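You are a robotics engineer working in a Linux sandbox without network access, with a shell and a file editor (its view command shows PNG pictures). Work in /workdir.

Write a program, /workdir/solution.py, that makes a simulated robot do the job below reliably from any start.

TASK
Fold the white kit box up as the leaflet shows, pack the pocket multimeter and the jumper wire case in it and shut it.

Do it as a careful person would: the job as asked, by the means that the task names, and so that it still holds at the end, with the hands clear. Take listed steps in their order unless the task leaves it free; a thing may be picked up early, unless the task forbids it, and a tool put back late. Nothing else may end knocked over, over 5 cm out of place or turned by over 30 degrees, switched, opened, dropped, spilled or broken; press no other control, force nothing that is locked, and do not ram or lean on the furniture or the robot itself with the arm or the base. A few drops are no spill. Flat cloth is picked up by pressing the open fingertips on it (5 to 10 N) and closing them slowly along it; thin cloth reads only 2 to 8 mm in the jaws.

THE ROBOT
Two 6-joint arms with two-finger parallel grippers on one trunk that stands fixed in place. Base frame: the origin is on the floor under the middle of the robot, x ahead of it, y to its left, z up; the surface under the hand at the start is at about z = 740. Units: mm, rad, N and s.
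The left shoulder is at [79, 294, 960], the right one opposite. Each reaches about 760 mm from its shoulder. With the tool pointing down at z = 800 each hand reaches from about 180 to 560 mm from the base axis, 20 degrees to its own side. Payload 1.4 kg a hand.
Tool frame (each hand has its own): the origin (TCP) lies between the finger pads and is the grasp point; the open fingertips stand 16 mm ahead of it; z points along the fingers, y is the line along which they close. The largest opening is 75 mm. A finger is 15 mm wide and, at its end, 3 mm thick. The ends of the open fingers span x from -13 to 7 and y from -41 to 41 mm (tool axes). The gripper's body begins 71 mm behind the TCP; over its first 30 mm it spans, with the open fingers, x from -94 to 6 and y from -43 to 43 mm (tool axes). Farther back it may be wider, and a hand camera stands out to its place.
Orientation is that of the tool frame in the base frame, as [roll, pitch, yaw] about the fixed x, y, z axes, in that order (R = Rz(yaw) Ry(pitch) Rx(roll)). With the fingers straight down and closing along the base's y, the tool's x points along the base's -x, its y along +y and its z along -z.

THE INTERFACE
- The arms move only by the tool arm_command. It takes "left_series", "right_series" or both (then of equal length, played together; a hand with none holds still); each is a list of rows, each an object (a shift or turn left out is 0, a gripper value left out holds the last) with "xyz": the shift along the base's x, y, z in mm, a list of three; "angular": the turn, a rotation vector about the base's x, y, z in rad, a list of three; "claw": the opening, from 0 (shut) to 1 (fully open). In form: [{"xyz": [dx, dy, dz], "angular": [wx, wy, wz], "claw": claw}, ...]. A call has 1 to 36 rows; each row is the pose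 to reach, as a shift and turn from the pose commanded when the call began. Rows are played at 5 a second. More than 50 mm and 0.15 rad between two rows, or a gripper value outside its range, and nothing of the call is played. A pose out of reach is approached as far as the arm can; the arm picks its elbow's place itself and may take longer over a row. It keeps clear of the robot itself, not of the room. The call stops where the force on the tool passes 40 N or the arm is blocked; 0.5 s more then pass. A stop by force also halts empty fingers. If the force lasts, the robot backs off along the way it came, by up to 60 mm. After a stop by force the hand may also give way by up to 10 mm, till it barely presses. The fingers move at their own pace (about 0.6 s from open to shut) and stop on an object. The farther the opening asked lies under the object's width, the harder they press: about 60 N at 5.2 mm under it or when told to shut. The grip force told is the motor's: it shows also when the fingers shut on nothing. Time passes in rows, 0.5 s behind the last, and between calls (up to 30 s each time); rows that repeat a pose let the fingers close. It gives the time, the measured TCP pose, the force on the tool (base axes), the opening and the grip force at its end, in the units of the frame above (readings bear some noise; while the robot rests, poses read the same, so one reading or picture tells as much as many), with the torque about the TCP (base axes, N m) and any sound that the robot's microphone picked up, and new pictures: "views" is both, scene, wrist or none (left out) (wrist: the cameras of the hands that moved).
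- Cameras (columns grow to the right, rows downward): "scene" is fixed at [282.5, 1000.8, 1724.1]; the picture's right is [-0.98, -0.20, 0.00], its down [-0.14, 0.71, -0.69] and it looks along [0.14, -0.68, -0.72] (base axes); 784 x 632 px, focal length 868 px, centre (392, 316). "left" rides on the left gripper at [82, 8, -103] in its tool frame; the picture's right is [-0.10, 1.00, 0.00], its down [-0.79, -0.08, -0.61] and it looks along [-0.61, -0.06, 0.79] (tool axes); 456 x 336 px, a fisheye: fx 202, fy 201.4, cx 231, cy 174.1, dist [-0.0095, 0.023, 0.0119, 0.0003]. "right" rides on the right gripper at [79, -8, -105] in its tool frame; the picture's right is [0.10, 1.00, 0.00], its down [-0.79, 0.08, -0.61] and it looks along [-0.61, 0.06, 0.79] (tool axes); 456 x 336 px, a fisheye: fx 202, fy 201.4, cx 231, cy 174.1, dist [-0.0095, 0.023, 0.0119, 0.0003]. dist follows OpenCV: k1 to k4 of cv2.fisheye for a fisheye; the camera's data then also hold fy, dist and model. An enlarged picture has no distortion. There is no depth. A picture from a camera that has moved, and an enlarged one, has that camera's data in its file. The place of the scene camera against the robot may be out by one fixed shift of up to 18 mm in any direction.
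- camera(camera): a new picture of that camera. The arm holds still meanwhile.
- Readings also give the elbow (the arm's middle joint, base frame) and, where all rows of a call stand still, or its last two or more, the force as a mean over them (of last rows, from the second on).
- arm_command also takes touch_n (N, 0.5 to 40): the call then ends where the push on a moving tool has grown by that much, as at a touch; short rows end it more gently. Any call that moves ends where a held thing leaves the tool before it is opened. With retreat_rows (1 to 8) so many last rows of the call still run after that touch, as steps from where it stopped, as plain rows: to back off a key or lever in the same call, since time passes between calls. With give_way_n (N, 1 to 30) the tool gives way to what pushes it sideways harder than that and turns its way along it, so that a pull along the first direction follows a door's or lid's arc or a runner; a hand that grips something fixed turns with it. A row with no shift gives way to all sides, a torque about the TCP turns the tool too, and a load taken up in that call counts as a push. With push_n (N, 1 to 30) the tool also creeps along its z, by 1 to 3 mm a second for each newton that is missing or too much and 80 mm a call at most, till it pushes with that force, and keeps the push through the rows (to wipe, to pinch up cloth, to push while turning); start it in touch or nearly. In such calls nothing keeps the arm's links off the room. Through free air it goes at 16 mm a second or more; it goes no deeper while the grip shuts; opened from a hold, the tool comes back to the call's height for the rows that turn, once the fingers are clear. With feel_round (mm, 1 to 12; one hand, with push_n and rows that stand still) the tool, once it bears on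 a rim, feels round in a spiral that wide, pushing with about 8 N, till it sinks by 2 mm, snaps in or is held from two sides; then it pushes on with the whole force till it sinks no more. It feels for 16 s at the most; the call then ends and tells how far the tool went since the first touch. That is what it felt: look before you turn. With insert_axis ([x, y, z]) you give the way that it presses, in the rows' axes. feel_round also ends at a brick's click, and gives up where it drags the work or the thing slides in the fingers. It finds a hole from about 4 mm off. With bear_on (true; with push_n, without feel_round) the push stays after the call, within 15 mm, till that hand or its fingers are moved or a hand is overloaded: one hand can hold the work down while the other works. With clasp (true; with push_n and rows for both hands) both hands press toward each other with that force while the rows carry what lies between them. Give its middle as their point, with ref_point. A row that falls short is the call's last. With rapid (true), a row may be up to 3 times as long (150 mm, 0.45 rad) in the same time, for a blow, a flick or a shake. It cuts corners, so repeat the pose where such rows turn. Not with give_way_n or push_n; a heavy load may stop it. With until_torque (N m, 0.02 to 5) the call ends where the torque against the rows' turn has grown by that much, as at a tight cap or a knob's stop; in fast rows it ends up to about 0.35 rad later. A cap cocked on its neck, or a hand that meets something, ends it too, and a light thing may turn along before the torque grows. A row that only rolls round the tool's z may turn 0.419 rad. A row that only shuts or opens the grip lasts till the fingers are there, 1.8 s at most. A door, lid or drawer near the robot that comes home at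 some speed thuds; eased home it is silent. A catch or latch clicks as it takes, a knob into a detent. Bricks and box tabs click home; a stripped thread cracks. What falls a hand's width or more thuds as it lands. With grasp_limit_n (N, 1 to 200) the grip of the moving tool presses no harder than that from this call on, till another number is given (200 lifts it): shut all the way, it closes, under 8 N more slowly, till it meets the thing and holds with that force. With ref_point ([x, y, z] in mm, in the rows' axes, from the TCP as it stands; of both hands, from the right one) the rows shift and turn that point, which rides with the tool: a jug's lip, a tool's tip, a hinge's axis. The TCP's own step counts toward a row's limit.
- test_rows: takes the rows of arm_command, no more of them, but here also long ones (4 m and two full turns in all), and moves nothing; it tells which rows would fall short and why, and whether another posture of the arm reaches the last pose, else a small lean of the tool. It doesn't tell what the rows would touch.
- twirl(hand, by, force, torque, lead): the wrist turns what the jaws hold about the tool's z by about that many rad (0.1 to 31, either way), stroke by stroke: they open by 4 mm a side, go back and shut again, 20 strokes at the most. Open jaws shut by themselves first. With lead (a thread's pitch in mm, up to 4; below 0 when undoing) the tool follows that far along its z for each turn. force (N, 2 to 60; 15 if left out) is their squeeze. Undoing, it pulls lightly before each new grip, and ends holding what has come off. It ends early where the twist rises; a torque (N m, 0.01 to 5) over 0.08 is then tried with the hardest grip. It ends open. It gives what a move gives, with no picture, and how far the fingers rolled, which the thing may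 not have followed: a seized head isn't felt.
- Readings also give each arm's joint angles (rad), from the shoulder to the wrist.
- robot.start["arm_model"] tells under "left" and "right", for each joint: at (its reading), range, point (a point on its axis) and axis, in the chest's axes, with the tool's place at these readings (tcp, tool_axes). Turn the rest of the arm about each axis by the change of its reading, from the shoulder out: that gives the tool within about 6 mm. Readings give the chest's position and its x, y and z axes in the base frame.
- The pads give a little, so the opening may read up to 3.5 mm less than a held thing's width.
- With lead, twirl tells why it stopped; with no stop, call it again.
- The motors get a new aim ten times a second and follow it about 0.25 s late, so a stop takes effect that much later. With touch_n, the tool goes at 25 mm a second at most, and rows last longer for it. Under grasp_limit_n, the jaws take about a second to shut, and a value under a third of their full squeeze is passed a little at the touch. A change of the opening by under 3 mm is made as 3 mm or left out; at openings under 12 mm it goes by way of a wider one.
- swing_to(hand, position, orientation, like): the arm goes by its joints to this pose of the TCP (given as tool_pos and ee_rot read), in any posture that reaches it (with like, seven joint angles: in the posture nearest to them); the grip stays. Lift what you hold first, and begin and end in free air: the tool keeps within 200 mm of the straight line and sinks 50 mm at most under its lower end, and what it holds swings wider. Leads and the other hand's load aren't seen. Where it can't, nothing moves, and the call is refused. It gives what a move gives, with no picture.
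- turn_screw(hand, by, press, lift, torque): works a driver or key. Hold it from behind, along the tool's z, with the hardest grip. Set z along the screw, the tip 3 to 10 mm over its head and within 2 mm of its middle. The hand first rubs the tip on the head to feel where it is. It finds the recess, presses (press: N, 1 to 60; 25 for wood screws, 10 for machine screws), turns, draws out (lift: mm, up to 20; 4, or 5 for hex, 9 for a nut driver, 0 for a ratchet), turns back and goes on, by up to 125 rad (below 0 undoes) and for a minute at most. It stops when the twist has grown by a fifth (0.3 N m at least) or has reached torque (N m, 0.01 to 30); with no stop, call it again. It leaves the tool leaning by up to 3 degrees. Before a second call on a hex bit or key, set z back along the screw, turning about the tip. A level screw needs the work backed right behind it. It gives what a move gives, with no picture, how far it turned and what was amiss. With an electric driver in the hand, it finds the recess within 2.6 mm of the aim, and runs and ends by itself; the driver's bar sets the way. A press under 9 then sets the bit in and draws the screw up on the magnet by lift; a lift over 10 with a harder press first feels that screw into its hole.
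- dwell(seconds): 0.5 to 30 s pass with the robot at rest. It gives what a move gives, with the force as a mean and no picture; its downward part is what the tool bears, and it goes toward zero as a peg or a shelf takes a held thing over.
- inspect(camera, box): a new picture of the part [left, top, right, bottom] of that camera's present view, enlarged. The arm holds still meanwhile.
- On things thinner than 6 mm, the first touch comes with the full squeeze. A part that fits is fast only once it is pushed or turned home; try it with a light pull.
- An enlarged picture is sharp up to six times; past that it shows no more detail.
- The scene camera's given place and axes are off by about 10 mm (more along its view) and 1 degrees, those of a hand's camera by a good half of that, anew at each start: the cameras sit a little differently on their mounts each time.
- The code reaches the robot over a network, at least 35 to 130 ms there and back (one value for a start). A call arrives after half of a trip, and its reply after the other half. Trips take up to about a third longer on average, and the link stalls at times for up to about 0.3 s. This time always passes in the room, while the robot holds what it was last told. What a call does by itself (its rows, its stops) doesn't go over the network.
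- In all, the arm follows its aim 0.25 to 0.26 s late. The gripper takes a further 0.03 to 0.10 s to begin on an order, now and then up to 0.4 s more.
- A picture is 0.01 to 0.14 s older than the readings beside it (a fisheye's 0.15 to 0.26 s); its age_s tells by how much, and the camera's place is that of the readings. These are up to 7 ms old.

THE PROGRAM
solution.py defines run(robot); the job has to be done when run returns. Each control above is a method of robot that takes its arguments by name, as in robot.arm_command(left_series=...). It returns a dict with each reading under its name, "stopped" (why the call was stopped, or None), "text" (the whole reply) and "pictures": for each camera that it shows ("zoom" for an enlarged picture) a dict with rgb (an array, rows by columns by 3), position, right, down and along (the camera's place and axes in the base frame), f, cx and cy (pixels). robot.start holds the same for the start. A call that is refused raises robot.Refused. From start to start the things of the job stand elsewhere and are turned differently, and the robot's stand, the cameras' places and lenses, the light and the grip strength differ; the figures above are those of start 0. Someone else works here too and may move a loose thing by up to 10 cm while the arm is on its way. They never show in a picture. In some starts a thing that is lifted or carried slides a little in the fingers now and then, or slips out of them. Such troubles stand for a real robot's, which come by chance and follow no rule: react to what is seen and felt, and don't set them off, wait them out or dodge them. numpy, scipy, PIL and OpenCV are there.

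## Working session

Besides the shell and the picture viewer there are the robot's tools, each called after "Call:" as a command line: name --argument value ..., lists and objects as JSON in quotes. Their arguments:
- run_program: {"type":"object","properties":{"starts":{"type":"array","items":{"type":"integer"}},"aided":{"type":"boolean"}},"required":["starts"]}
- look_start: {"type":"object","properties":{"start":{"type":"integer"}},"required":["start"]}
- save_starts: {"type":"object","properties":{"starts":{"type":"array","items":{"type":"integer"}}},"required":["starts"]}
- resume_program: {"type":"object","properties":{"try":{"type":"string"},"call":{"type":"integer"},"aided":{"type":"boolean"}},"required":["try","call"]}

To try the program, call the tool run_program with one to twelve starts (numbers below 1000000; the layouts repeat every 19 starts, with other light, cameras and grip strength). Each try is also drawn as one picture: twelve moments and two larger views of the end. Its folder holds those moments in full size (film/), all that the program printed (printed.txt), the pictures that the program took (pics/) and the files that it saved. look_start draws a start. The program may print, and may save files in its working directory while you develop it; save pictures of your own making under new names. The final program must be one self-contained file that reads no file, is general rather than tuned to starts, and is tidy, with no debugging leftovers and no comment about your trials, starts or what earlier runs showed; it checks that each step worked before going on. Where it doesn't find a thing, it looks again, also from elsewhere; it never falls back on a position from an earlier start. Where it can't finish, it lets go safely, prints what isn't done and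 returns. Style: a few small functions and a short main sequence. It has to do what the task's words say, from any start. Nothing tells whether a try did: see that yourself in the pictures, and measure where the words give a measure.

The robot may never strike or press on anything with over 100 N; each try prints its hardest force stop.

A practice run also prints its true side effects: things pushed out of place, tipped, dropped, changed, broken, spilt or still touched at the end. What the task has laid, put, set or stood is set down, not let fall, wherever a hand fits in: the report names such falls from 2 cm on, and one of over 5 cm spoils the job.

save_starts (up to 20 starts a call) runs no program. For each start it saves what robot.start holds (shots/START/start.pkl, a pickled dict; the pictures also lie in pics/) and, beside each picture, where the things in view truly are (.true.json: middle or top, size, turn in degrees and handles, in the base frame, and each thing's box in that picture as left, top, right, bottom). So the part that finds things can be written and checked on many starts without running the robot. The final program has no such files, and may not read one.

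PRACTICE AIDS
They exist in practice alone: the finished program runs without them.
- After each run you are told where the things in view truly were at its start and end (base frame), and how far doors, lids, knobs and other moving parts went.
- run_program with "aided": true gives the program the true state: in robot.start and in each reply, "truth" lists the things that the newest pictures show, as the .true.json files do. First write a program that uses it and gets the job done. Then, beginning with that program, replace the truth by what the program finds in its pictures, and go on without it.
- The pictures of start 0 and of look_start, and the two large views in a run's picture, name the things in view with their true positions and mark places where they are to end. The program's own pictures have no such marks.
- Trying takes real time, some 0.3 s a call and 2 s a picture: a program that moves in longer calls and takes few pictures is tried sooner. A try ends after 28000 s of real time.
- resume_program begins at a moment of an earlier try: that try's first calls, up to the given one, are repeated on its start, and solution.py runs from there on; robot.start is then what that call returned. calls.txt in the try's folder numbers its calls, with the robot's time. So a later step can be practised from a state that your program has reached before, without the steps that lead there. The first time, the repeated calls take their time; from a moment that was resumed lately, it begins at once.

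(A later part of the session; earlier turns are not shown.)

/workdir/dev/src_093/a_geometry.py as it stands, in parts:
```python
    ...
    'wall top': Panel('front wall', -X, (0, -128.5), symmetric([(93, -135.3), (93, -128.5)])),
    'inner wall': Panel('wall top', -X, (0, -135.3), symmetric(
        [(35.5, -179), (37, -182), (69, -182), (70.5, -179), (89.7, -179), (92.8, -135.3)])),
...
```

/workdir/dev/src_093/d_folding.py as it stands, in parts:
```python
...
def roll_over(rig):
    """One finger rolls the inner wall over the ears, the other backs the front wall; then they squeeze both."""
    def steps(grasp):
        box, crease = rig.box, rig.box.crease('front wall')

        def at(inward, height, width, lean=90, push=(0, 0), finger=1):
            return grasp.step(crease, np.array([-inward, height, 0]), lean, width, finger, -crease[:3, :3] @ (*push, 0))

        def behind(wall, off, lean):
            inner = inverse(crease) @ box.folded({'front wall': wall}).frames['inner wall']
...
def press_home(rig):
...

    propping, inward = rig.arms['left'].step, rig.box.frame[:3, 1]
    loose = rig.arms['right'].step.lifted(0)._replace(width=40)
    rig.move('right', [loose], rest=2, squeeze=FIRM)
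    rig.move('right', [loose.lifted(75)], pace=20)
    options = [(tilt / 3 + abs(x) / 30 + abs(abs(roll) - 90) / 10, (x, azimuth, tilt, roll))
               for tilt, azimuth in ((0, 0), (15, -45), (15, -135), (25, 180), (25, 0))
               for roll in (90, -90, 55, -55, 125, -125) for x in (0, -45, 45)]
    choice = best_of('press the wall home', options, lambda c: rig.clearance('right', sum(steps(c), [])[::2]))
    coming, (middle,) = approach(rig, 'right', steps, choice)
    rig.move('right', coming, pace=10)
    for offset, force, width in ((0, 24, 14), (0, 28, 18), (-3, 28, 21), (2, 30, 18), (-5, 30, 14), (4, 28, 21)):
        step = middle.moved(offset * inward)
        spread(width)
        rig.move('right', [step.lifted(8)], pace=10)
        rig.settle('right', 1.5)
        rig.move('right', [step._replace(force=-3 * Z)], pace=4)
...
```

View /workdir/m.png

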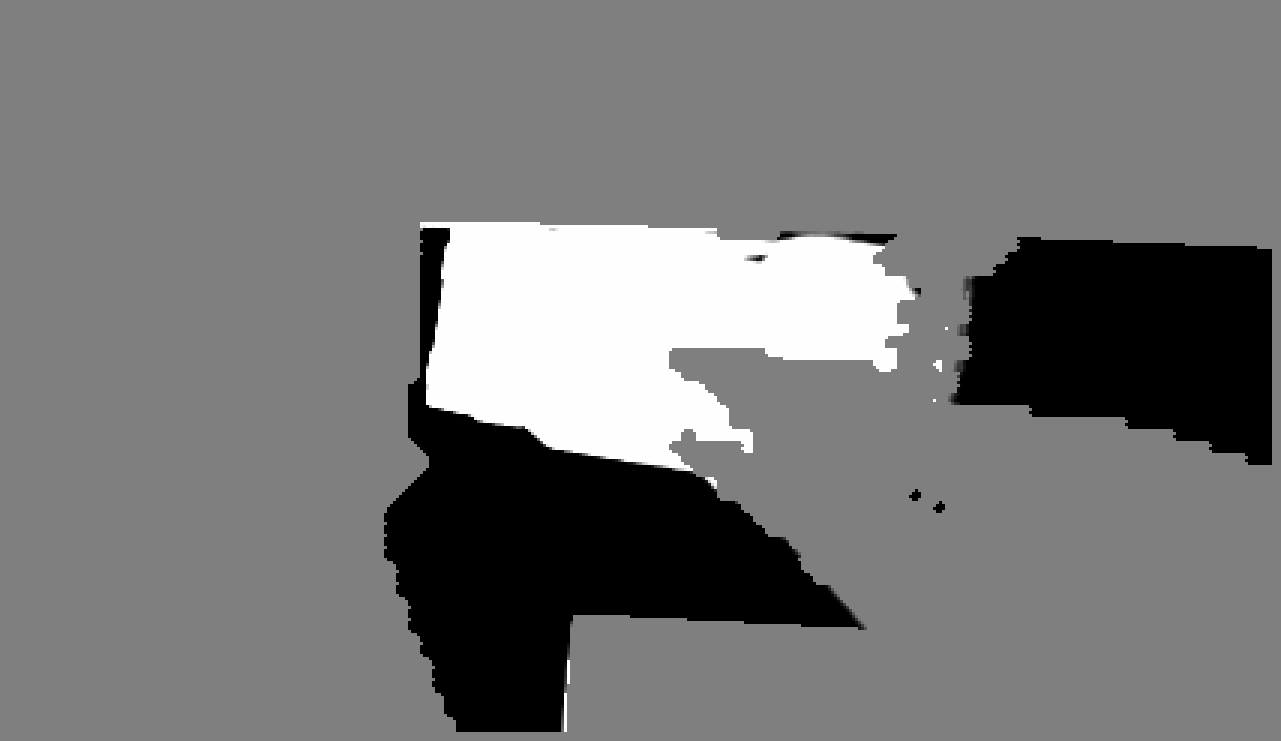

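```bash
cd /workdir && grep -E "plan bend the left lid wing" -A7 runs/091_start17/log.txt | cut -c1-200; echo; for d in runs/091_* runs/093_*; do grep -hE "peak l.*(rs|ls)=1[0-9][0-9]|peak r.*(rs|ls)=1[0-9][0-9]" $d/log.txt | cut -c1-150; done | awk '{print $3,$4,$5,$6,$7,$8,$9,$10,$11,$12,$13,$14,$15,$16,$17,$18,$19,$20,$21,$22,$23,$24}' | sed 's/\]\[.*\] e\[/ e[/' | head -50
```

```text
 plan bend the left lid wing left -65 0 -1 25.0 strain
 look 49 91/94s1 378,62,1.3 rs=90 ls=91 rfe=89 lfe=89 rbe=85 lbe=88 fw=92 wt=77 iw=101 rlw=103 llw=21 | d8,2,-0.0 fw=90 rlw=172
 [1325.2]  pinched l [-94.4 210.8 29. ][-92.2 210.8 29.3] e[0.7 0.7 0.3][-0. -0.3 -0.2] w2.2 F[-4 0 -1] t 
 [1329.5] in l [-75.7 210.6 25.3][-62.5 210.6 16.9] e[2.5 0.5 0.8][-0. -0.5 0.1] w15.6 F[0 0 1] t | d9,2,-0.3 fw=90 llw=121
 [1341.8] peak l [-45.5 218.9 0.8][-23.7 219.3 1.6] e[20. 8.2 -8.6][ 2.5 -4.2 1. ] w21.8 F[1 0 0] t | d9,2,-0.3 fw=90 llw=81
 plan look z[0.0,-0.0,-1.0]x[-0.02,1.0,-0.0] 25.0 strain
[1351.3] #50 bend left lid wing 146/147s3 143/148s0 > rlw=102 llw=78 380,61,0.9 | d7,2,0.1 rbe=87 fw=90
 plan bend the left lid wing left -65 0 -1 25.0 strain
 look 51 105/107s1 379,61,1.1 rs=90 ls=91 rfe=89 lfe=89 rbe=83 lbe=88 fw=93 wt=78 iw=101 rlw=103 llw=78 | d7,2,-0.0 rbe=87 fw=90
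 [1371.6]  pinched l [-93.6 211.5 26. ][-91.2 211.5 26.2] e[1.3 1.4 0.8][ 0.3 0. -0.1] w2.4 F[-1 0 0] t 
 [1375.8] in l [-74.5 210.8 22.1][-62.1 210.9 14.3] e[ 3.2 0.7 -2.1][ 0.3 -0.9 0.2] w14.6 F[-3 0 1] t | d8,2,-0.2 rbe=87 fw=90 llw=130
 [1388.2] peak l [-44.2 218.5 0. ][-22.6 218.9 0.9] e[21.2 7.8 -9.3][ 2.6 -4.2 1. ] w21.6 F[ 1 0 -1] t | d8,2,-0.2 rbe=87 fw=90 llw=82
 plan look z[0.0,-0.0,-1.0]x[-0.02,1.0,-0.0] 25.0 strain
[1397.7] #52 bend left lid wing 139/147s2 139/147s0 > llw=82 380,61,0.8 | d8,2,0.2 rbe=87 fw=90
 plan bend the left lid wing left -65 0 -1 25.0 strain
 look 53 107/110s1 379,61,1.0 rs=90 ls=91 rfe=89 lfe=89 rbe=82 lbe=87 fw=93 wt=78 iw=101 rlw=102 llw=82 | d8,3,-0.0 rbe=87 fw=90
 [1417.1]  pinched l [-88.8 211.3 27.6][-84.9 211.3 28.1] e[6.6 1.1 2.6][ 0.4 -1.1 -0.1] w4.0 F[-2 1 3] t 
 [1421.4] in l [-73.4 210.4 22.5][-60.6 210.5 14.6] e[ 4.5 0.4 -1.7][ 0.1 -1. 0.2] w15.0 F[-2 1 2] t | d8,3,-0.1 rbe=87 fw=90 llw=130
 [1433.7] peak l [-44. 218.8 0.4][-23.2 219.2 1.3] e[20.9 8.1 -8.9][ 2.4 -4.4 1.2] w20.8 F[0 0 0] t | d8,3,-0.1 rbe=87 fw=90 llw=82
 plan look z[0.0,-0.0,-1.0]x[-0.02,1.0,-0.0] 25.0 strain
[1443.2] #54 bend left lid wing 142/147s2 145/148s0 > 379,60,0.6 | d8,3,0.4 rbe=87 fw=90
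 plan bend the left lid wing left -65 0 -1 25.0 strain
 look 55 103/110s1 379,61,0.8 rs=90 ls=91 rfe=89 lfe=89 rbe=82 lbe=87 fw=94 wt=78 iw=101 rlw=102 llw=81 | d8,2,0.2 rbe=87 fw=90
 [1463.8]  pinched l [-93.8 211.8 25.7][-91. 211.8 26. ] e[1.3 1.6 0.6][ 0.3 0.1 -0.1] w2.8 F[-1 0 0] t 
 [1468.0] in l [-75.2 211.1 21.6][-62.7 211.2 13.8] e[ 2.6 1. -2.5][ 0. -0.9 0. ] w14.8 F[-4 0 0] t | d8,2,0.2 rbe=87 fw=90 llw=129
 [1480.5] peak l [-45.7 218.9 0.1][-23.3 219.3 1. ] e[20.1 8.2 -9.2][ 2.5 -4.1 1.2] w22.4 F[1 0 0] t | d8,2,0.0 rbe=87 fw=90 llw=83
 plan look z[0.0,-0.0,-1.0]x[-0.01,1.0,-0.0] 25.0 strain
[1490.1] #56 bend left lid wing 140/145s2 143/145s0 > 380,60,0.6 | d7,2,0.3 rbe=87 fw=90
 plan raise the lid flap left 0 0 -1 25.0 strain

l [62.5 8. 11.8 e[-3.7 1.4 -7. ][ 0.5 0.2 -0.2] w22.3 F[ 4 0 18] t | d7,2,0.4 rs=152
l [-41.6 7.6 12.8 e[ 2.2 1.1 -5.2][-0.1 -0.3 0.3] w22.4 F[-3 0 18] t | d9,3,0.6 ls=151 lfe=-39 lbe=-40
l [-40. 4.1 12.1 e[ 3.7 3.8 -6. ][ 0.7 -0.5 0.3] w22.7 F[-3 -1 17] t | d6,-4,0.4 ls=151
l [52.6 50.1 2.7 e[-13.1 9.3 -15.5][2.5 2.6 0.2] w22.7 F[ 4 0 16] t | d-4,0,2.5 rs=160 rfe=-74
r [-66.7 -49.1 12.5 e[-0. -2.5 -6.6][-0.7 1.1 -0.5] w22.4 F[-3 1 19] t | d2,0,-0.6 ls=151 lfe=-39 lbe=-40 
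r [ 35.3 -45.8 5.  e[ -7.6 -5.1 -13.4][-1.6 2.6 1.2] w22.8 F[ 4 2 17] t |
l [58.6 48.5 7.6 e[ -7.6 2. -10.8][-0. 1.6 -0.2] w23.0 F[ 3 1 13] t | d-2,1,0.2 rs=159 rfe=-74
r [-64.1 -43.8 9.4 e[ 2.3 -3.8 -9.3][-0.5 -0.1 -0.6] w22.6 F[-2 1 17] t | d2,2,0.1 ls=160 lfe=-76 lbe=-76
l [58. 8.1 9.8 e[-8.1 1.5 -8.7][ 0.5 1.3 -0.3] w22.6 F[ 4 0 18] t | d4,1,-0.0 rs=152 rfe=-41
l [-42.1 6.2 12.2 e[ 1.6 -0.3 -5.8][-0.1 -0.2 0.2] w22.6 F[-2 0 16] t | d9,2,0.5 ls=150 lfe=-34 lbe=-34
l [65.2 52.2 10.2 e[-1.2 5.3 -8.7][ 1.5 -0.2 -0.2] w22.5 F[ 2 2 18] t | d-1,2,1.9 rs=147 rfe=-30
l [-39.9 45.3 9.  e[ 3.9 -1. -9. ][-0.5 -0.5 -0. ] w22.4 F[-3 0 15] t | d7,1,0.3
l [-63.9 35.6 13.5 e[ 2.5 -4.4 -5.2][-0.6 0.1 -0.5] w22.7 F[-3 0 18] t | d2,5,-0.5 ls=151 lfe=-38 lbe=-39
l [-44.2 4.7 10.9 e[ 0.1 4.6 -7. ][0.3 0.7 0.4] w22.0 F[-3 -2 19] t | d1,-1,0.0 ls=150 lfe=-33
l [53.5 42.5 4.7 e[-11.9 2.2 -13.5][ 0.9 2.4 -0.1] w22.0 F[ 3 -1 17] t | d-1,-2,-0.1 rs=160 rfe=-77
l [63.3 10.6 11.4 e[-3.3 3.8 -7.4][ 1.2 0.2 -0.2] w23.0 F[ 3 0 18] t | d2,-2,-0.1 rs=150 rfe=-35
l [-43.9 6.1 12.4 e[ 0.1 -0.4 -5.3][-0.4 0.7 0.4] w22.8 F[-2 -1 18] t | d1,-3,0.4 ls=149 lfe=-32 lbe=-32
l [59.5 11. 12.9 e[-6.8 4.3 -5.7][ 1. 0.8 -0.2] w22.8 F[ 4 0 17] t | d-5,1,-0.1 rs=152 rfe=-42
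l [-38. 45.1 10.1 e[ 5.5 -1.4 -8. ][-0.4 -1.2 0.2] w22.5 F[-2 0 15] t | d-1,1,0.1 ls=160 lfe=-75
l [57.4 3.9 8.4 e[-8.3 -2.4 -9.9][-0.8 1.8 -0. ] w22.3 F[ 3 -3 19] t | d-11,0,1.8 rs=152 rfe=-41
r [-64. -3.2 12.9 e[ 2.5 -3.3 -5.9][-0.1 0.4 -0.5] w22.5 F[-3 0 20] t | d-5,5,0.1 ls=154 lfe=-46
l [62. 9.6 12.3 e[-4.3 3. -6.4][ 0.7 0.6 -0.2] w22.8 F[ 4 2 18] t | d-1,1,0.2 rs=151 rfe=-39
l [-41.3 5.1 13.6 e[ 2.5 -1.3 -4.4][-0.5 -0.4 0.2] w22.4 F[-4 0 18] t | d4,2,0.7 ls=153 lfe=-43 lbe=-44
l [60.4 9.4 11.5 e[-5.7 2.7 -7.1][0.7 1.3 0. ] w22.8 F[ 3 0 18] t | d-1,1,0.4 rs=151 rfe=-38
l [-41.9 6. 13.  e[ 2.2 -0.3 -4.9][-0.8 -0.2 0.1] w22.0 F[-2 -1 18] t | d3,1,0.3 ls=152 lfe=-40
l [59.3 10.4 12.5 e[-6.9 3.6 -6.1][ 1.1 1.1 -0.1] w22.7 F[ 4 -1 18] t | d-4,-0,0.5 rs=152 rfe=-41
l [-40.8 5.3 13.9 e[ 2.9 -1. -4. ][-0.8 -0. 0.3] w23.0 F[-3 -1 17] t | d1,1,0.6 ls=152 lfe=-41
l [-64.7 35.6 14.  e[ 1.5 -4.3 -4.6][-0.7 -0.2 -0.5] w22.4 F[-3 0 18] t | d2,4,-0.3 ls=151 lfe=-37
l [58.3 43.1 5.  e[ -8. 2.9 -13.4][1.1 1.4 0. ] w23.2 F[ 5 -1 16] t | d-5,0,0.6
l [-40.2 2.8 11.  e[ 3.4 2.6 -7.1][ 0.4 -0.4 0.4] w22.8 F[ 0 -2 18] t | d1,-2,0.2
l [53.4 41.9 3.7 e[-12.2 1.7 -14.6][ 0.9 2.3 -0.4] w22.4 F[ 4 -2 17] t | d-6,-3,-0.3 rs=160 rfe=-77
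l [58.1 7.2 11.9 e[-8. 0.7 -6.5][ 0.2 1.5 -0.2] w22.7 F[ 3 -1 16] t | d-1,-1,0.5 rs=149 rfe=-31
l [-42.4 7.1 12.3 e[ 1.4 0.6 -5.6][-0.3 0.1 0.1] w22.7 F[-3 1 17] t | d6,1,0.3 ls=149 lfe=-32 lbe=-32
r [-64.3 -48.9 13.3 e[ 2.4 -2.4 -5.6][-0.5 0.3 -0.6] w23.0 F[-2 2 19] t | d6,-0,-0.0 ls=152 lfe=-41 lbe=-42
l [55.3 41.3 4.  e[-10.5 1.1 -14.4][ 0.8 2. -0.3] w22.6 F[ 4 -2 18] t | d-3,-3,0.0
r [ 32.8 -46.3 4.9 e[-10.5 -5.7 -13.4][-1.7 1.6 0.2] w22.7 F[ 4 -1 19] t | d-3,0,0.1 rs=160
l [-40.7 43.2 9.5 e[ 3. -3. -8.4][-1.3 -0.5 0.1] w22.6 F[-3 0 15] t | d-1,-0,0.1 ls=160 lfe=-74 rbe=-43
l [58.8 47.1 7.7 e[ -7.3 0.6 -10.7][ 0. 1.5 -0.2] w22.8 F[ 5 1 14] t | d1,0,0.1 rs=160
l [-43.6 5. 12.7 e[ 0. -1.4 -5.1][-0.7 0.3 0.3] w23.1 F[-2 0 16] t | d3,1,0.8 ls=149 lfe=-31 lbe=-31
l [56.2 44.2 4.8 e[-10. 3.8 -13.5][ 1.3 2.1 -0. ] w23.4 F[ 5 -2 19] t | d2,1,0.9 rs=160
r [37.6 -9. 9.6 e[-5.9 -2.2 -8.6][-0.9 1. 0.3] w22.7 F[ 3 1 18] t | d0,1,-0.4 rs=150 rfe=-33
l [-44.1 6.7 13.1 e[-0.2 0.1 -4.7][-0. 0.3 0.3] w22.6 F[-3 -1 17] t | d7,-0,0.1 ls=149 lfe=-32 lbe=-32
l [61. 6.9 11.5 e[-4.1 0.3 -7.1][ 0.4 0.6 -0.4] w20.4 F[ 5 1 18] t | d6,1,-0.2 rs=150
l [-42.4 7.5 13.2 e[ 1.2 1. -4.7][-0.1 0.3 0.4] w23.1 F[-3 0 17] t | d10,3,0.5 ls=150 lfe=-34 lbe=-34
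```

```bash
cd /workdir && for d in runs/091_* runs/093_*; do echo $d $(grep -hE "plan (roll the wall|prop the|press the wall)" $d/log.txt | sed 's/plan//; s/the //g; s/inner wall//; s/wall over//; s/wall home//' | tr '\n' ';' | cut -c1-200); done
```

```text
runs/091_start10 roll right 45 -24 1 5.7 arm; prop 45 8.0 arm; press 0 0 0 -55 25.0 strain;
runs/091_start11 roll right -45 0 1 8.5 arm; prop 10 10.2 arm; press 0 0 0 -55 25.0 strain; roll right -45 0 1 8.9 arm; prop 10 10.2 arm; press 0 0 0 -55 25.0 strain;
runs/091_start13 roll right -45 0 1 7.8 joints; prop 10 9.4 arm; press -45 0 0 -55 25.0 strain;
runs/091_start14 roll right -45 0 1 9.2 arm; prop 10 10.2 arm; press 0 0 0 -55 21.1 arm; roll right -45 0 1 9.2 arm; prop 10 10.2 arm; press 0 0 0 -55 22.2 arm; roll right -45 0 1 9.3 arm; prop 10 10.
runs/091_start17 roll right 45 -24 1 4.8 arm; prop 3 2.9 right side; press 0 0 0 -55 20.9 arm;
runs/091_start18 roll right 45 -12 1 6.5 arm; prop 9 -1.9 arm; press 0 0 0 -55 25.0 strain;
runs/091_start3
runs/091_start4 roll right -45 0 1 8.7 joints; prop 10 10.2 arm; press 0 0 0 -55 18.8 arm;
runs/091_start5 roll right 0 -24 1 8.2 arm; prop 45 -1.2 arm; press 0 0 0 -55 25.0 strain;
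runs/091_start7 roll right 45 -12 1 13.2 joints; prop 45 9.1 arm; press 0 0 0 -55 25.0 strain;
runs/091_start8 roll right -45 0 1 7.7 arm; prop 10 10.2 arm; press 0 0 0 -55 22.7 arm;
runs/091_start9
runs/093_start19 roll right 45 -12 1 10.3 arm; prop 45 4.0 arm; press 0 0 0 -55 25.0 strain;
runs/093_start20 roll right 45 -12 1 7.6 arm; prop 9 -2.2 arm;
runs/093_start21 roll right 45 -12 1 9.4 arm; prop 10 2.4 arm; press 0 0 0 -55 25.0 strain;
runs/093_start22
runs/093_start23 roll right -45 0 1 7.2 joints; prop 10 10.2 arm; press 0 0 0 -55 19.7 arm;
runs/093_start25 roll right 45 -12 1 5.9 arm; prop 9 -3.0 arm;
runs/093_start28 roll right -45 0 1 9.1 joints; prop 10 10.2 arm; press 0 0 0 -55 21.7 arm;
runs/093_start31 roll right -45 0 1 9.1 arm; prop 40 11.7 arm; press -45 0 0 -55 22.2 arm;
runs/093_start33
runs/093_start34 roll right -45 0 1 9.5 arm; prop 10 8.0 arm; press 0 0 0 -55 25.0 strain;
runs/093_start35 roll right 45 -12 1 8.2 arm; prop 9 1.2 right side; press 0 0 0 -55 25.0 strain;
runs/093_start36 roll right 45 -24 1 4.5 arm; prop 3 3.2 right side; press 0 0 0 -55 20.9 arm;
```

```bash
cd /workdir; wc -l src/*.py; cat src/a_geometry.py
```

```text
  322 src/a_geometry.py
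  293 src/b_motion.py
  462 src/c_vision.py
  542 src/d_folding.py
  193 src/e_packing.py
  160 src/f_job.py
 1972 total
import contextlib
import itertools
import re
from typing import NamedTuple

import cv2
import numpy as np
from scipy.linalg import block_diag
from scipy.optimize import least_squares
from scipy.spatial.distance import cdist
from scipy.spatial.transform import Rotation

X, Y, Z = np.eye(3)
TABLE = 740.0
HANDS = ('left', 'right')


class Failed(Exception):
    """A step did not work."""


class NoRoom(Failed):
    """The arms cannot do a step where the things lie now."""


# ---------------------------------------------------------------- poses

def unit(v):
    return np.asarray(v, float) / np.linalg.norm(v)


def cross(a, b):
    return np.array([a[1] * b[2] - a[2] * b[1], a[2] * b[0] - a[0] * b[2], a[0] * b[1] - a[1] * b[0]])


def rotation(vector):
    return cv2.Rodrigues(np.asarray(vector, float))[0]


def rotvec(matrix):
    return Rotation.from_matrix(matrix).as_rotvec()


def pose(axes=np.eye(3), place=(0, 0, 0)):
    T = np.eye(4)
    T[:3, :3], T[:3, 3] = axes, place
    return T


def inverse(T):
    return pose(T[:3, :3].T, -T[:3, :3].T @ T[:3, 3])


def apply(T, points):
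    return np.asarray(points, float) @ T[:3, :3].T + T[:3, 3]


def shift(*offset):
    return pose(place=offset)


def turn(axis, degrees, about=(0, 0, 0)):
    R = rotation(np.radians(degrees) * np.asarray(axis, float))
    return pose(R, about - R @ about)


def on_table(x, y, yaw):
    return shift(x, y, TABLE) @ turn(Z, yaw)


def heading(T):
    return np.degrees(np.arctan2(T[1, 0], T[0, 0]))


def blend(A, B, share):
    turned = rotation(rotvec(B[:3, :3] @ A[:3, :3].T) * share)
    return pose(turned @ A[:3, :3], A[:3, 3] + (B[:3, 3] - A[:3, 3]) * share)


def ray(degrees):
    return np.array([np.cos(np.radians(degrees)), np.sin(np.radians(degrees)), 0])


def pointing(azimuth, tilt, roll):
    """Tool axes: the fingers point down, with the wrist tilted toward the azimuth."""
    return (turn(ray(azimuth + 90), tilt) @ turn(Z, azimuth + roll) @ turn(Y, 180))[:3, :3]


# ---------------------------------------------------------------- the arms

SIDE = {'left': 1, 'right': -1}
UPPER_ARM, FOREARM, FOREARM_BEND, WRIST_LINK, HAND_LENGTH, HAND_OFFSET = 264.0, 252.2, 0.2402, 74.1, 166.0, 44.5
JOINT_RANGE = np.array([[-2.58, 3.01], [-1.53, 2.05], [0.45, 3.05], [-1.535, 1.535], [0.04, 3.10], [-2.05, 2.05]])
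JOINT_STIFFNESS = np.array([70, 70, 70, 10, 10, 10]) * 1e3  # N mm per rad
TIP = np.array([-1.5, 0, 16])  # between the fingertips, in the tool frame
WIDEST = 75.0
FIRM = 55  # a limit on the squeeze that lets the gripper use its whole strength, in N


def shoulder(hand):
    return np.array([60, 300 * SIDE[hand], 960.0])


def joints_for(hand, T):
    """Joint angles for a tool pose. The elbow is stretched, and so out of its range, where the pose is too far."""
    x, z = T[:3, 0], T[:3, 2]
    wrist = T[:3, 3] - HAND_LENGTH * z - HAND_OFFSET * x - shoulder(hand)
    outward = unit(wrist * (1, 1, 0))
    across = cross(Z, outward)
    link = unit(z - (z @ across) * across)
    fore = wrist - WRIST_LINK * link
    reach, height = fore @ outward - 20, fore[2]
    cosine = (reach ** 2 + height ** 2 - UPPER_ARM ** 2 - FOREARM ** 2) / (2 * UPPER_ARM * FOREARM)
    elbow = np.arccos(np.clip(cosine, -1, 1))
    lift = np.arctan2(reach, height) - np.arctan2(FOREARM * np.sin(elbow), UPPER_ARM + FOREARM * np.cos(elbow))
    pitch = np.arctan2(link @ outward, link[2]) % (2 * np.pi)
    x0 = cross(across, link)
    return np.array([-SIDE[hand] * np.arctan2(outward[1], outward[0]), lift, elbow + FOREARM_BEND,
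                     pitch - lift - elbow - FOREARM_BEND, np.pi / 2 + SIDE[hand] * np.arcsin(z @ across),
                     -SIDE[hand] * np.arctan2(x @ cross(z, x0), x @ x0)])


def chain(hand, q):
    """The tool pose at these joint angles, with the joints' axes and a point on each."""
    side = SIDE[hand]
    outward = np.array([np.cos(q[0]), -side * np.sin(q[0]), 0])
    across = cross(Z, outward)
    upper, fore, link = (outward * np.sin(a) + Z * np.cos(a) for a in (q[1], q[1] + q[2] - FOREARM_BEND, q[1:4].sum()))
    points = shoulder(hand) + np.cumsum(
        [0 * Z, 20 * outward, UPPER_ARM * upper, FOREARM * fore, WRIST_LINK * link, 0 * Z], 0)
    z = link * np.sin(q[4]) - side * across * np.cos(q[4])
    x0 = cross(across, link)
    x = x0 * np.cos(q[5]) - side * cross(z, x0) * np.sin(q[5])
    T = pose(np.array([x, cross(z, x), z]).T, points[5] + HAND_LENGTH * z + HAND_OFFSET * x)
    return T, np.array([-side * Z, across, across, across, -side * x0, -side * z]), points


def footing(hand, errors):
    """How an arm's foot is displaced. Its errors are six joint angles, a shift and two tilts."""
    return shift(*shoulder(hand) + errors[6:9]) @ pose(rotation([*errors[9:], 0])) @ shift(*-shoulder(hand))


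def true_pose(hand, reading, errors):
    return footing(hand, errors) @ chain(hand, joints_for(hand, reading) + errors[:6])[0]


FINGER_BALLS = np.array([(x, radius, z, radius) for z, radius, xs in (
    (14.4, 1.6, (-7, -1.5, 4)), (6, 2.6, (-11, -4, 3)), (-3, 3.6, (-16, -7, 2.5)), (-14, 4.8, (-23, -11, 1)),
    (-27, 6.2, (-32, -16, 0)), (-42, 8, (-50, -25, -2)), (-58, 11, (-85, -65, -45, -25, -4))) for x in xs])
HAND_BALLS = np.array([(x, y, -80, 10) for x in (-85, -58, -31, -4) for y in (-34, 0, 34)]
                      + [(-44.5, 0, z, 31) for z in (-112, -140, -170)] + [(-82, 0, -100, 15), (92, 0, -115, 20)]
                      + [(x, 0, -115, 10) for x in (0, 25, 50)])
FINGERTIP_BALLS = 24  # so many of the first balls are the part of the fingers that works on things
GRIPPER_BALLS = 2 * len(FINGER_BALLS) + len(HAND_BALLS)


def arm_fingers(width):
    finger = FINGER_BALLS + (0, width / 2, 0, 0)
    return np.hstack([finger, finger * (1, -1, 1, 1)]).reshape(-1, 4)


def arm_balls(hand, q, width):
    """The arm as balls (x, y, z, radius), from the fingertips to the shoulder."""
    T, axes, points = chain(hand, q)
    balls = np.vstack([arm_fingers(width), HAND_BALLS])
    balls[:, :3] = apply(T, balls[:, :3])
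    motor = SIDE[hand] * axes[4]
    links = [(*points[4] + 42 * motor, 33), (*points[4] + 65 * motor, 33),
             (*(points[3] + points[4]) / 2 + 38 * motor, 30), (*points[3], 40), (*points[2], 50)]
    links += [(*points[3] + (points[2] - points[3]) * s, 36) for s in (0.16, 0.32, 0.48, 0.64, 0.8)]
    links += [(*points[2] + (points[1] - points[2]) * s, 38) for s in (0.2, 0.4, 0.6)]
    return np.vstack([balls, links])


class Block(NamedTuple):
    name: str
    frame: np.ndarray
    low: tuple
    high: tuple

    def gaps(self, balls):
        local = (balls[:, :3] - self.frame[:3, 3]) @ self.frame[:3, :3]
        beyond = np.maximum(self.low - local, local - self.high)
        return np.linalg.norm(np.maximum(beyond, 0), axis=1) + np.minimum(beyond.max(1), 0) - balls[:, 3]

    def grown(self, margin):
        return self._replace(low=np.subtract(self.low, margin), high=np.add(self.high, margin))

    def covers(self, eye, points):
        """Whether the block lies between the eye and these points."""
        start, ways = apply(inverse(self.frame), eye), (points - eye) @ self.frame[:3, :3] + 1e-9
        a, b = (self.low - start) / ways, (self.high - start) / ways
        return np.maximum(np.minimum(a, b).max(-1), 0) < np.minimum(np.maximum(a, b).min(-1), 1)


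STAND = (Block('beam', pose(), (-110, -430, 790), (140, 430, 880)), Block('pole', pose(), (-90, -40, 0), (-10, 40, 1800)))
TABLE_TOP = Block('table', pose(), (0, -2000, 0), (2000, 2000, TABLE))


# ---------------------------------------------------------------- the box
# Its frame lies under the middle of the base: y points to the lid, x to the right side.

CARD = 3.0


def mirrored(outline):
    return [(-x, y) for x, y in outline[::-1]]


def symmetric(half):
    return half + mirrored(half)


class Panel(NamedTuple):
    parent: str
    axis: tuple
    pivot: tuple
    outline: list


SIDE_WALL = [(96.6, -78.2), (143.5, -78.2), (143.5, 78.2), (96.6, 78.2)]
FRONT_EAR = [(98.8, -78.2), (98.8, -137.1), (131.0, -137.1), (141.4, -116.5), (141.4, -78.2)]
BACK_EAR = [(99.5, 78.2), (141.5, 78.2), (141.5, 112.7), (131.2, 132.4), (99.5, 132.4)]
WING = [(91.8, 134.8), (98.3, 136), (106.7, 141.2), (113.6, 149), (122.4, 163.3), (129.9, 178.5), (129.9, 259.9),
        (91.8, 275.3)]
SLOT = [(34.7, -76.8), (70.9, -76.8), (70.9, -72.5), (34.7, -72.5)]
PANELS = {
    'base': Panel(None, None, None, symmetric([(96.6, -81.6), (96.6, 81.6)])),
    'right side': Panel('base', -Y, (96.6, 0), SIDE_WALL),
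    'left side': Panel('base', Y, (-96.6, 0), mirrored(SIDE_WALL)),
    'right front ear': Panel('right side', -X, (96.6, -78.2), FRONT_EAR),
    'left front ear': Panel('left side', -X, (-96.6, -78.2), mirrored(FRONT_EAR)),
    'right back ear': Panel('right side', X, (96.6, 78.2), BACK_EAR),
    'left back ear': Panel('left side', X, (-96.6, 78.2), mirrored(BACK_EAR)),
    'front wall': Panel('base', -X, (0, -81.6), symmetric([(97, -128.5), (97, -81.6)])),
    'wall top': Panel('front wall', -X, (0, -128.5), symmetric([(93, -135.3), (93, -128.5)])),
    'inner wall': Panel('wall top', -X, (0, -135.3), symmetric(
        [(35.5, -179), (37, -182), (69, -182), (70.5, -179), (89.7, -179), (92.8, -135.3)])),
    'back wall': Panel('base', X, (0, 81.6), symmetric([(96.4, 81.6), (96.4, 128.7)])),
    'lid': Panel('back wall', X, (0, 128.7), symmetric([(92.5, 128.7), (92.5, 281.7)])),
    'right lid wing': Panel('lid', -Y, (91.8, 281.7), WING),
    'left lid wing': Panel('lid', Y, (-91.8, 281.7), mirrored(WING)),
    'lid flap': Panel('lid', X, (0, 281.7), symmetric([(86.5, 281.7), (75, 320)])),
}


class Box:
    """Where the box lies and how far each crease is folded, in degrees."""

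    def __init__(self, frame, angles=None):
        self.frame = frame
        self.angles = {**dict.fromkeys(list(PANELS)[1:], 0.0), **(angles or {})}
        self.frames = {'base': frame}
        for name, angle in self.angles.items():
            panel = PANELS[name]
            self.frames[name] = self.frames[panel.parent] @ turn(panel.axis, angle, np.r_[panel.pivot, CARD / 2])

    def folded(self, angles):
        return Box(self.frame, {**self.angles, **angles})

    def crease(self, name):
        """A crease's frame: x runs out along the unfolded panel, y is the way it folds, z is its axis."""
        panel = PANELS[name]
        return self.frames[panel.parent] @ pose(np.array([cross(Z, panel.axis), Z, panel.axis]).T,
                                                (*panel.pivot, CARD / 2))

    def blocks(self, moving=()):
        """The panels as obstacles, but for the moving ones and what hangs on them."""
        left_out, blocks = set(moving), []
        for name, panel in PANELS.items():
            if name in left_out or panel.parent in left_out:
                left_out.add(name)
            else:
                blocks.append(Block(name, self.frames[name], (*np.min(panel.outline, 0), 0),
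                                    (*np.max(panel.outline, 0), CARD)))
        return blocks

    def sweep(self, name, angles):
        """The blocks that a panel and what hangs on it pass through as it is folded to these angles."""
        fixed = {block.name for block in self.blocks([name])}
        return [block for angle in angles for block in self.folded({name: angle}).blocks() if block.name not in fixed]


# ---------------------------------------------------------------- what is believed

ARM_ERRORS = np.r_[np.radians([0, 0.5, 0.4, 0, 0, 0]), 0, 0, -4, np.radians([0, -1.1])]
ARM_DOUBTS = np.r_[np.radians([0.4, 0.6, 0.6, 2.5, 1.5, 3]), 10, 2.5, 3, np.radians([0.25, 0.4])]
JOINT_SLACK = np.radians([0.12, 0.12, 0.12, 0.3, 0.3, 0.3])  # what differs from one posture to the next
ARM_PART, PLACE_PART = {'left': slice(0, 11), 'right': slice(11, 22)}, [22, 23, 24]
CREASE_PART = {name: 25 + k for k, name in enumerate(list(PANELS)[1:])}


def believed_box(values):
    return Box(on_table(*values[PLACE_PART]), {name: values[k] for name, k in CREASE_PART.items()})


class Belief:
    """The arms' errors, the box's place and the creases' angles, as a mean and its covariance."""

    def __init__(self):
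        self.update(np.r_[ARM_ERRORS, ARM_ERRORS, np.zeros(17)],
                    np.diag(np.r_[ARM_DOUBTS, ARM_DOUBTS, np.full(17, 0.2)] ** 2))

    def update(self, mean, spread):
        self.mean, self.spread, self.box = mean, spread, believed_box(mean)

    def errors(self, hand):
        return self.mean[ARM_PART[hand]].copy()

    def reset(self, parts, values, doubts):
        mean, spread = self.mean.copy(), self.spread.copy()
        mean[parts] = values
        spread[parts, :] = spread[:, parts] = 0
        spread[parts, parts] = np.square(doubts)
        self.update(mean, spread)

    def expect(self, angles, doubt=8):
        self.reset([CREASE_PART[name] for name in angles], list(angles.values()), doubt)

    def loosen(self):
        """Allow for the box having slid a little, and for its folds having crept."""
        self.spread += np.diag(np.r_[np.zeros(22), 3, 3, 1, 0.015 * self.mean[25:]] ** 2)
```

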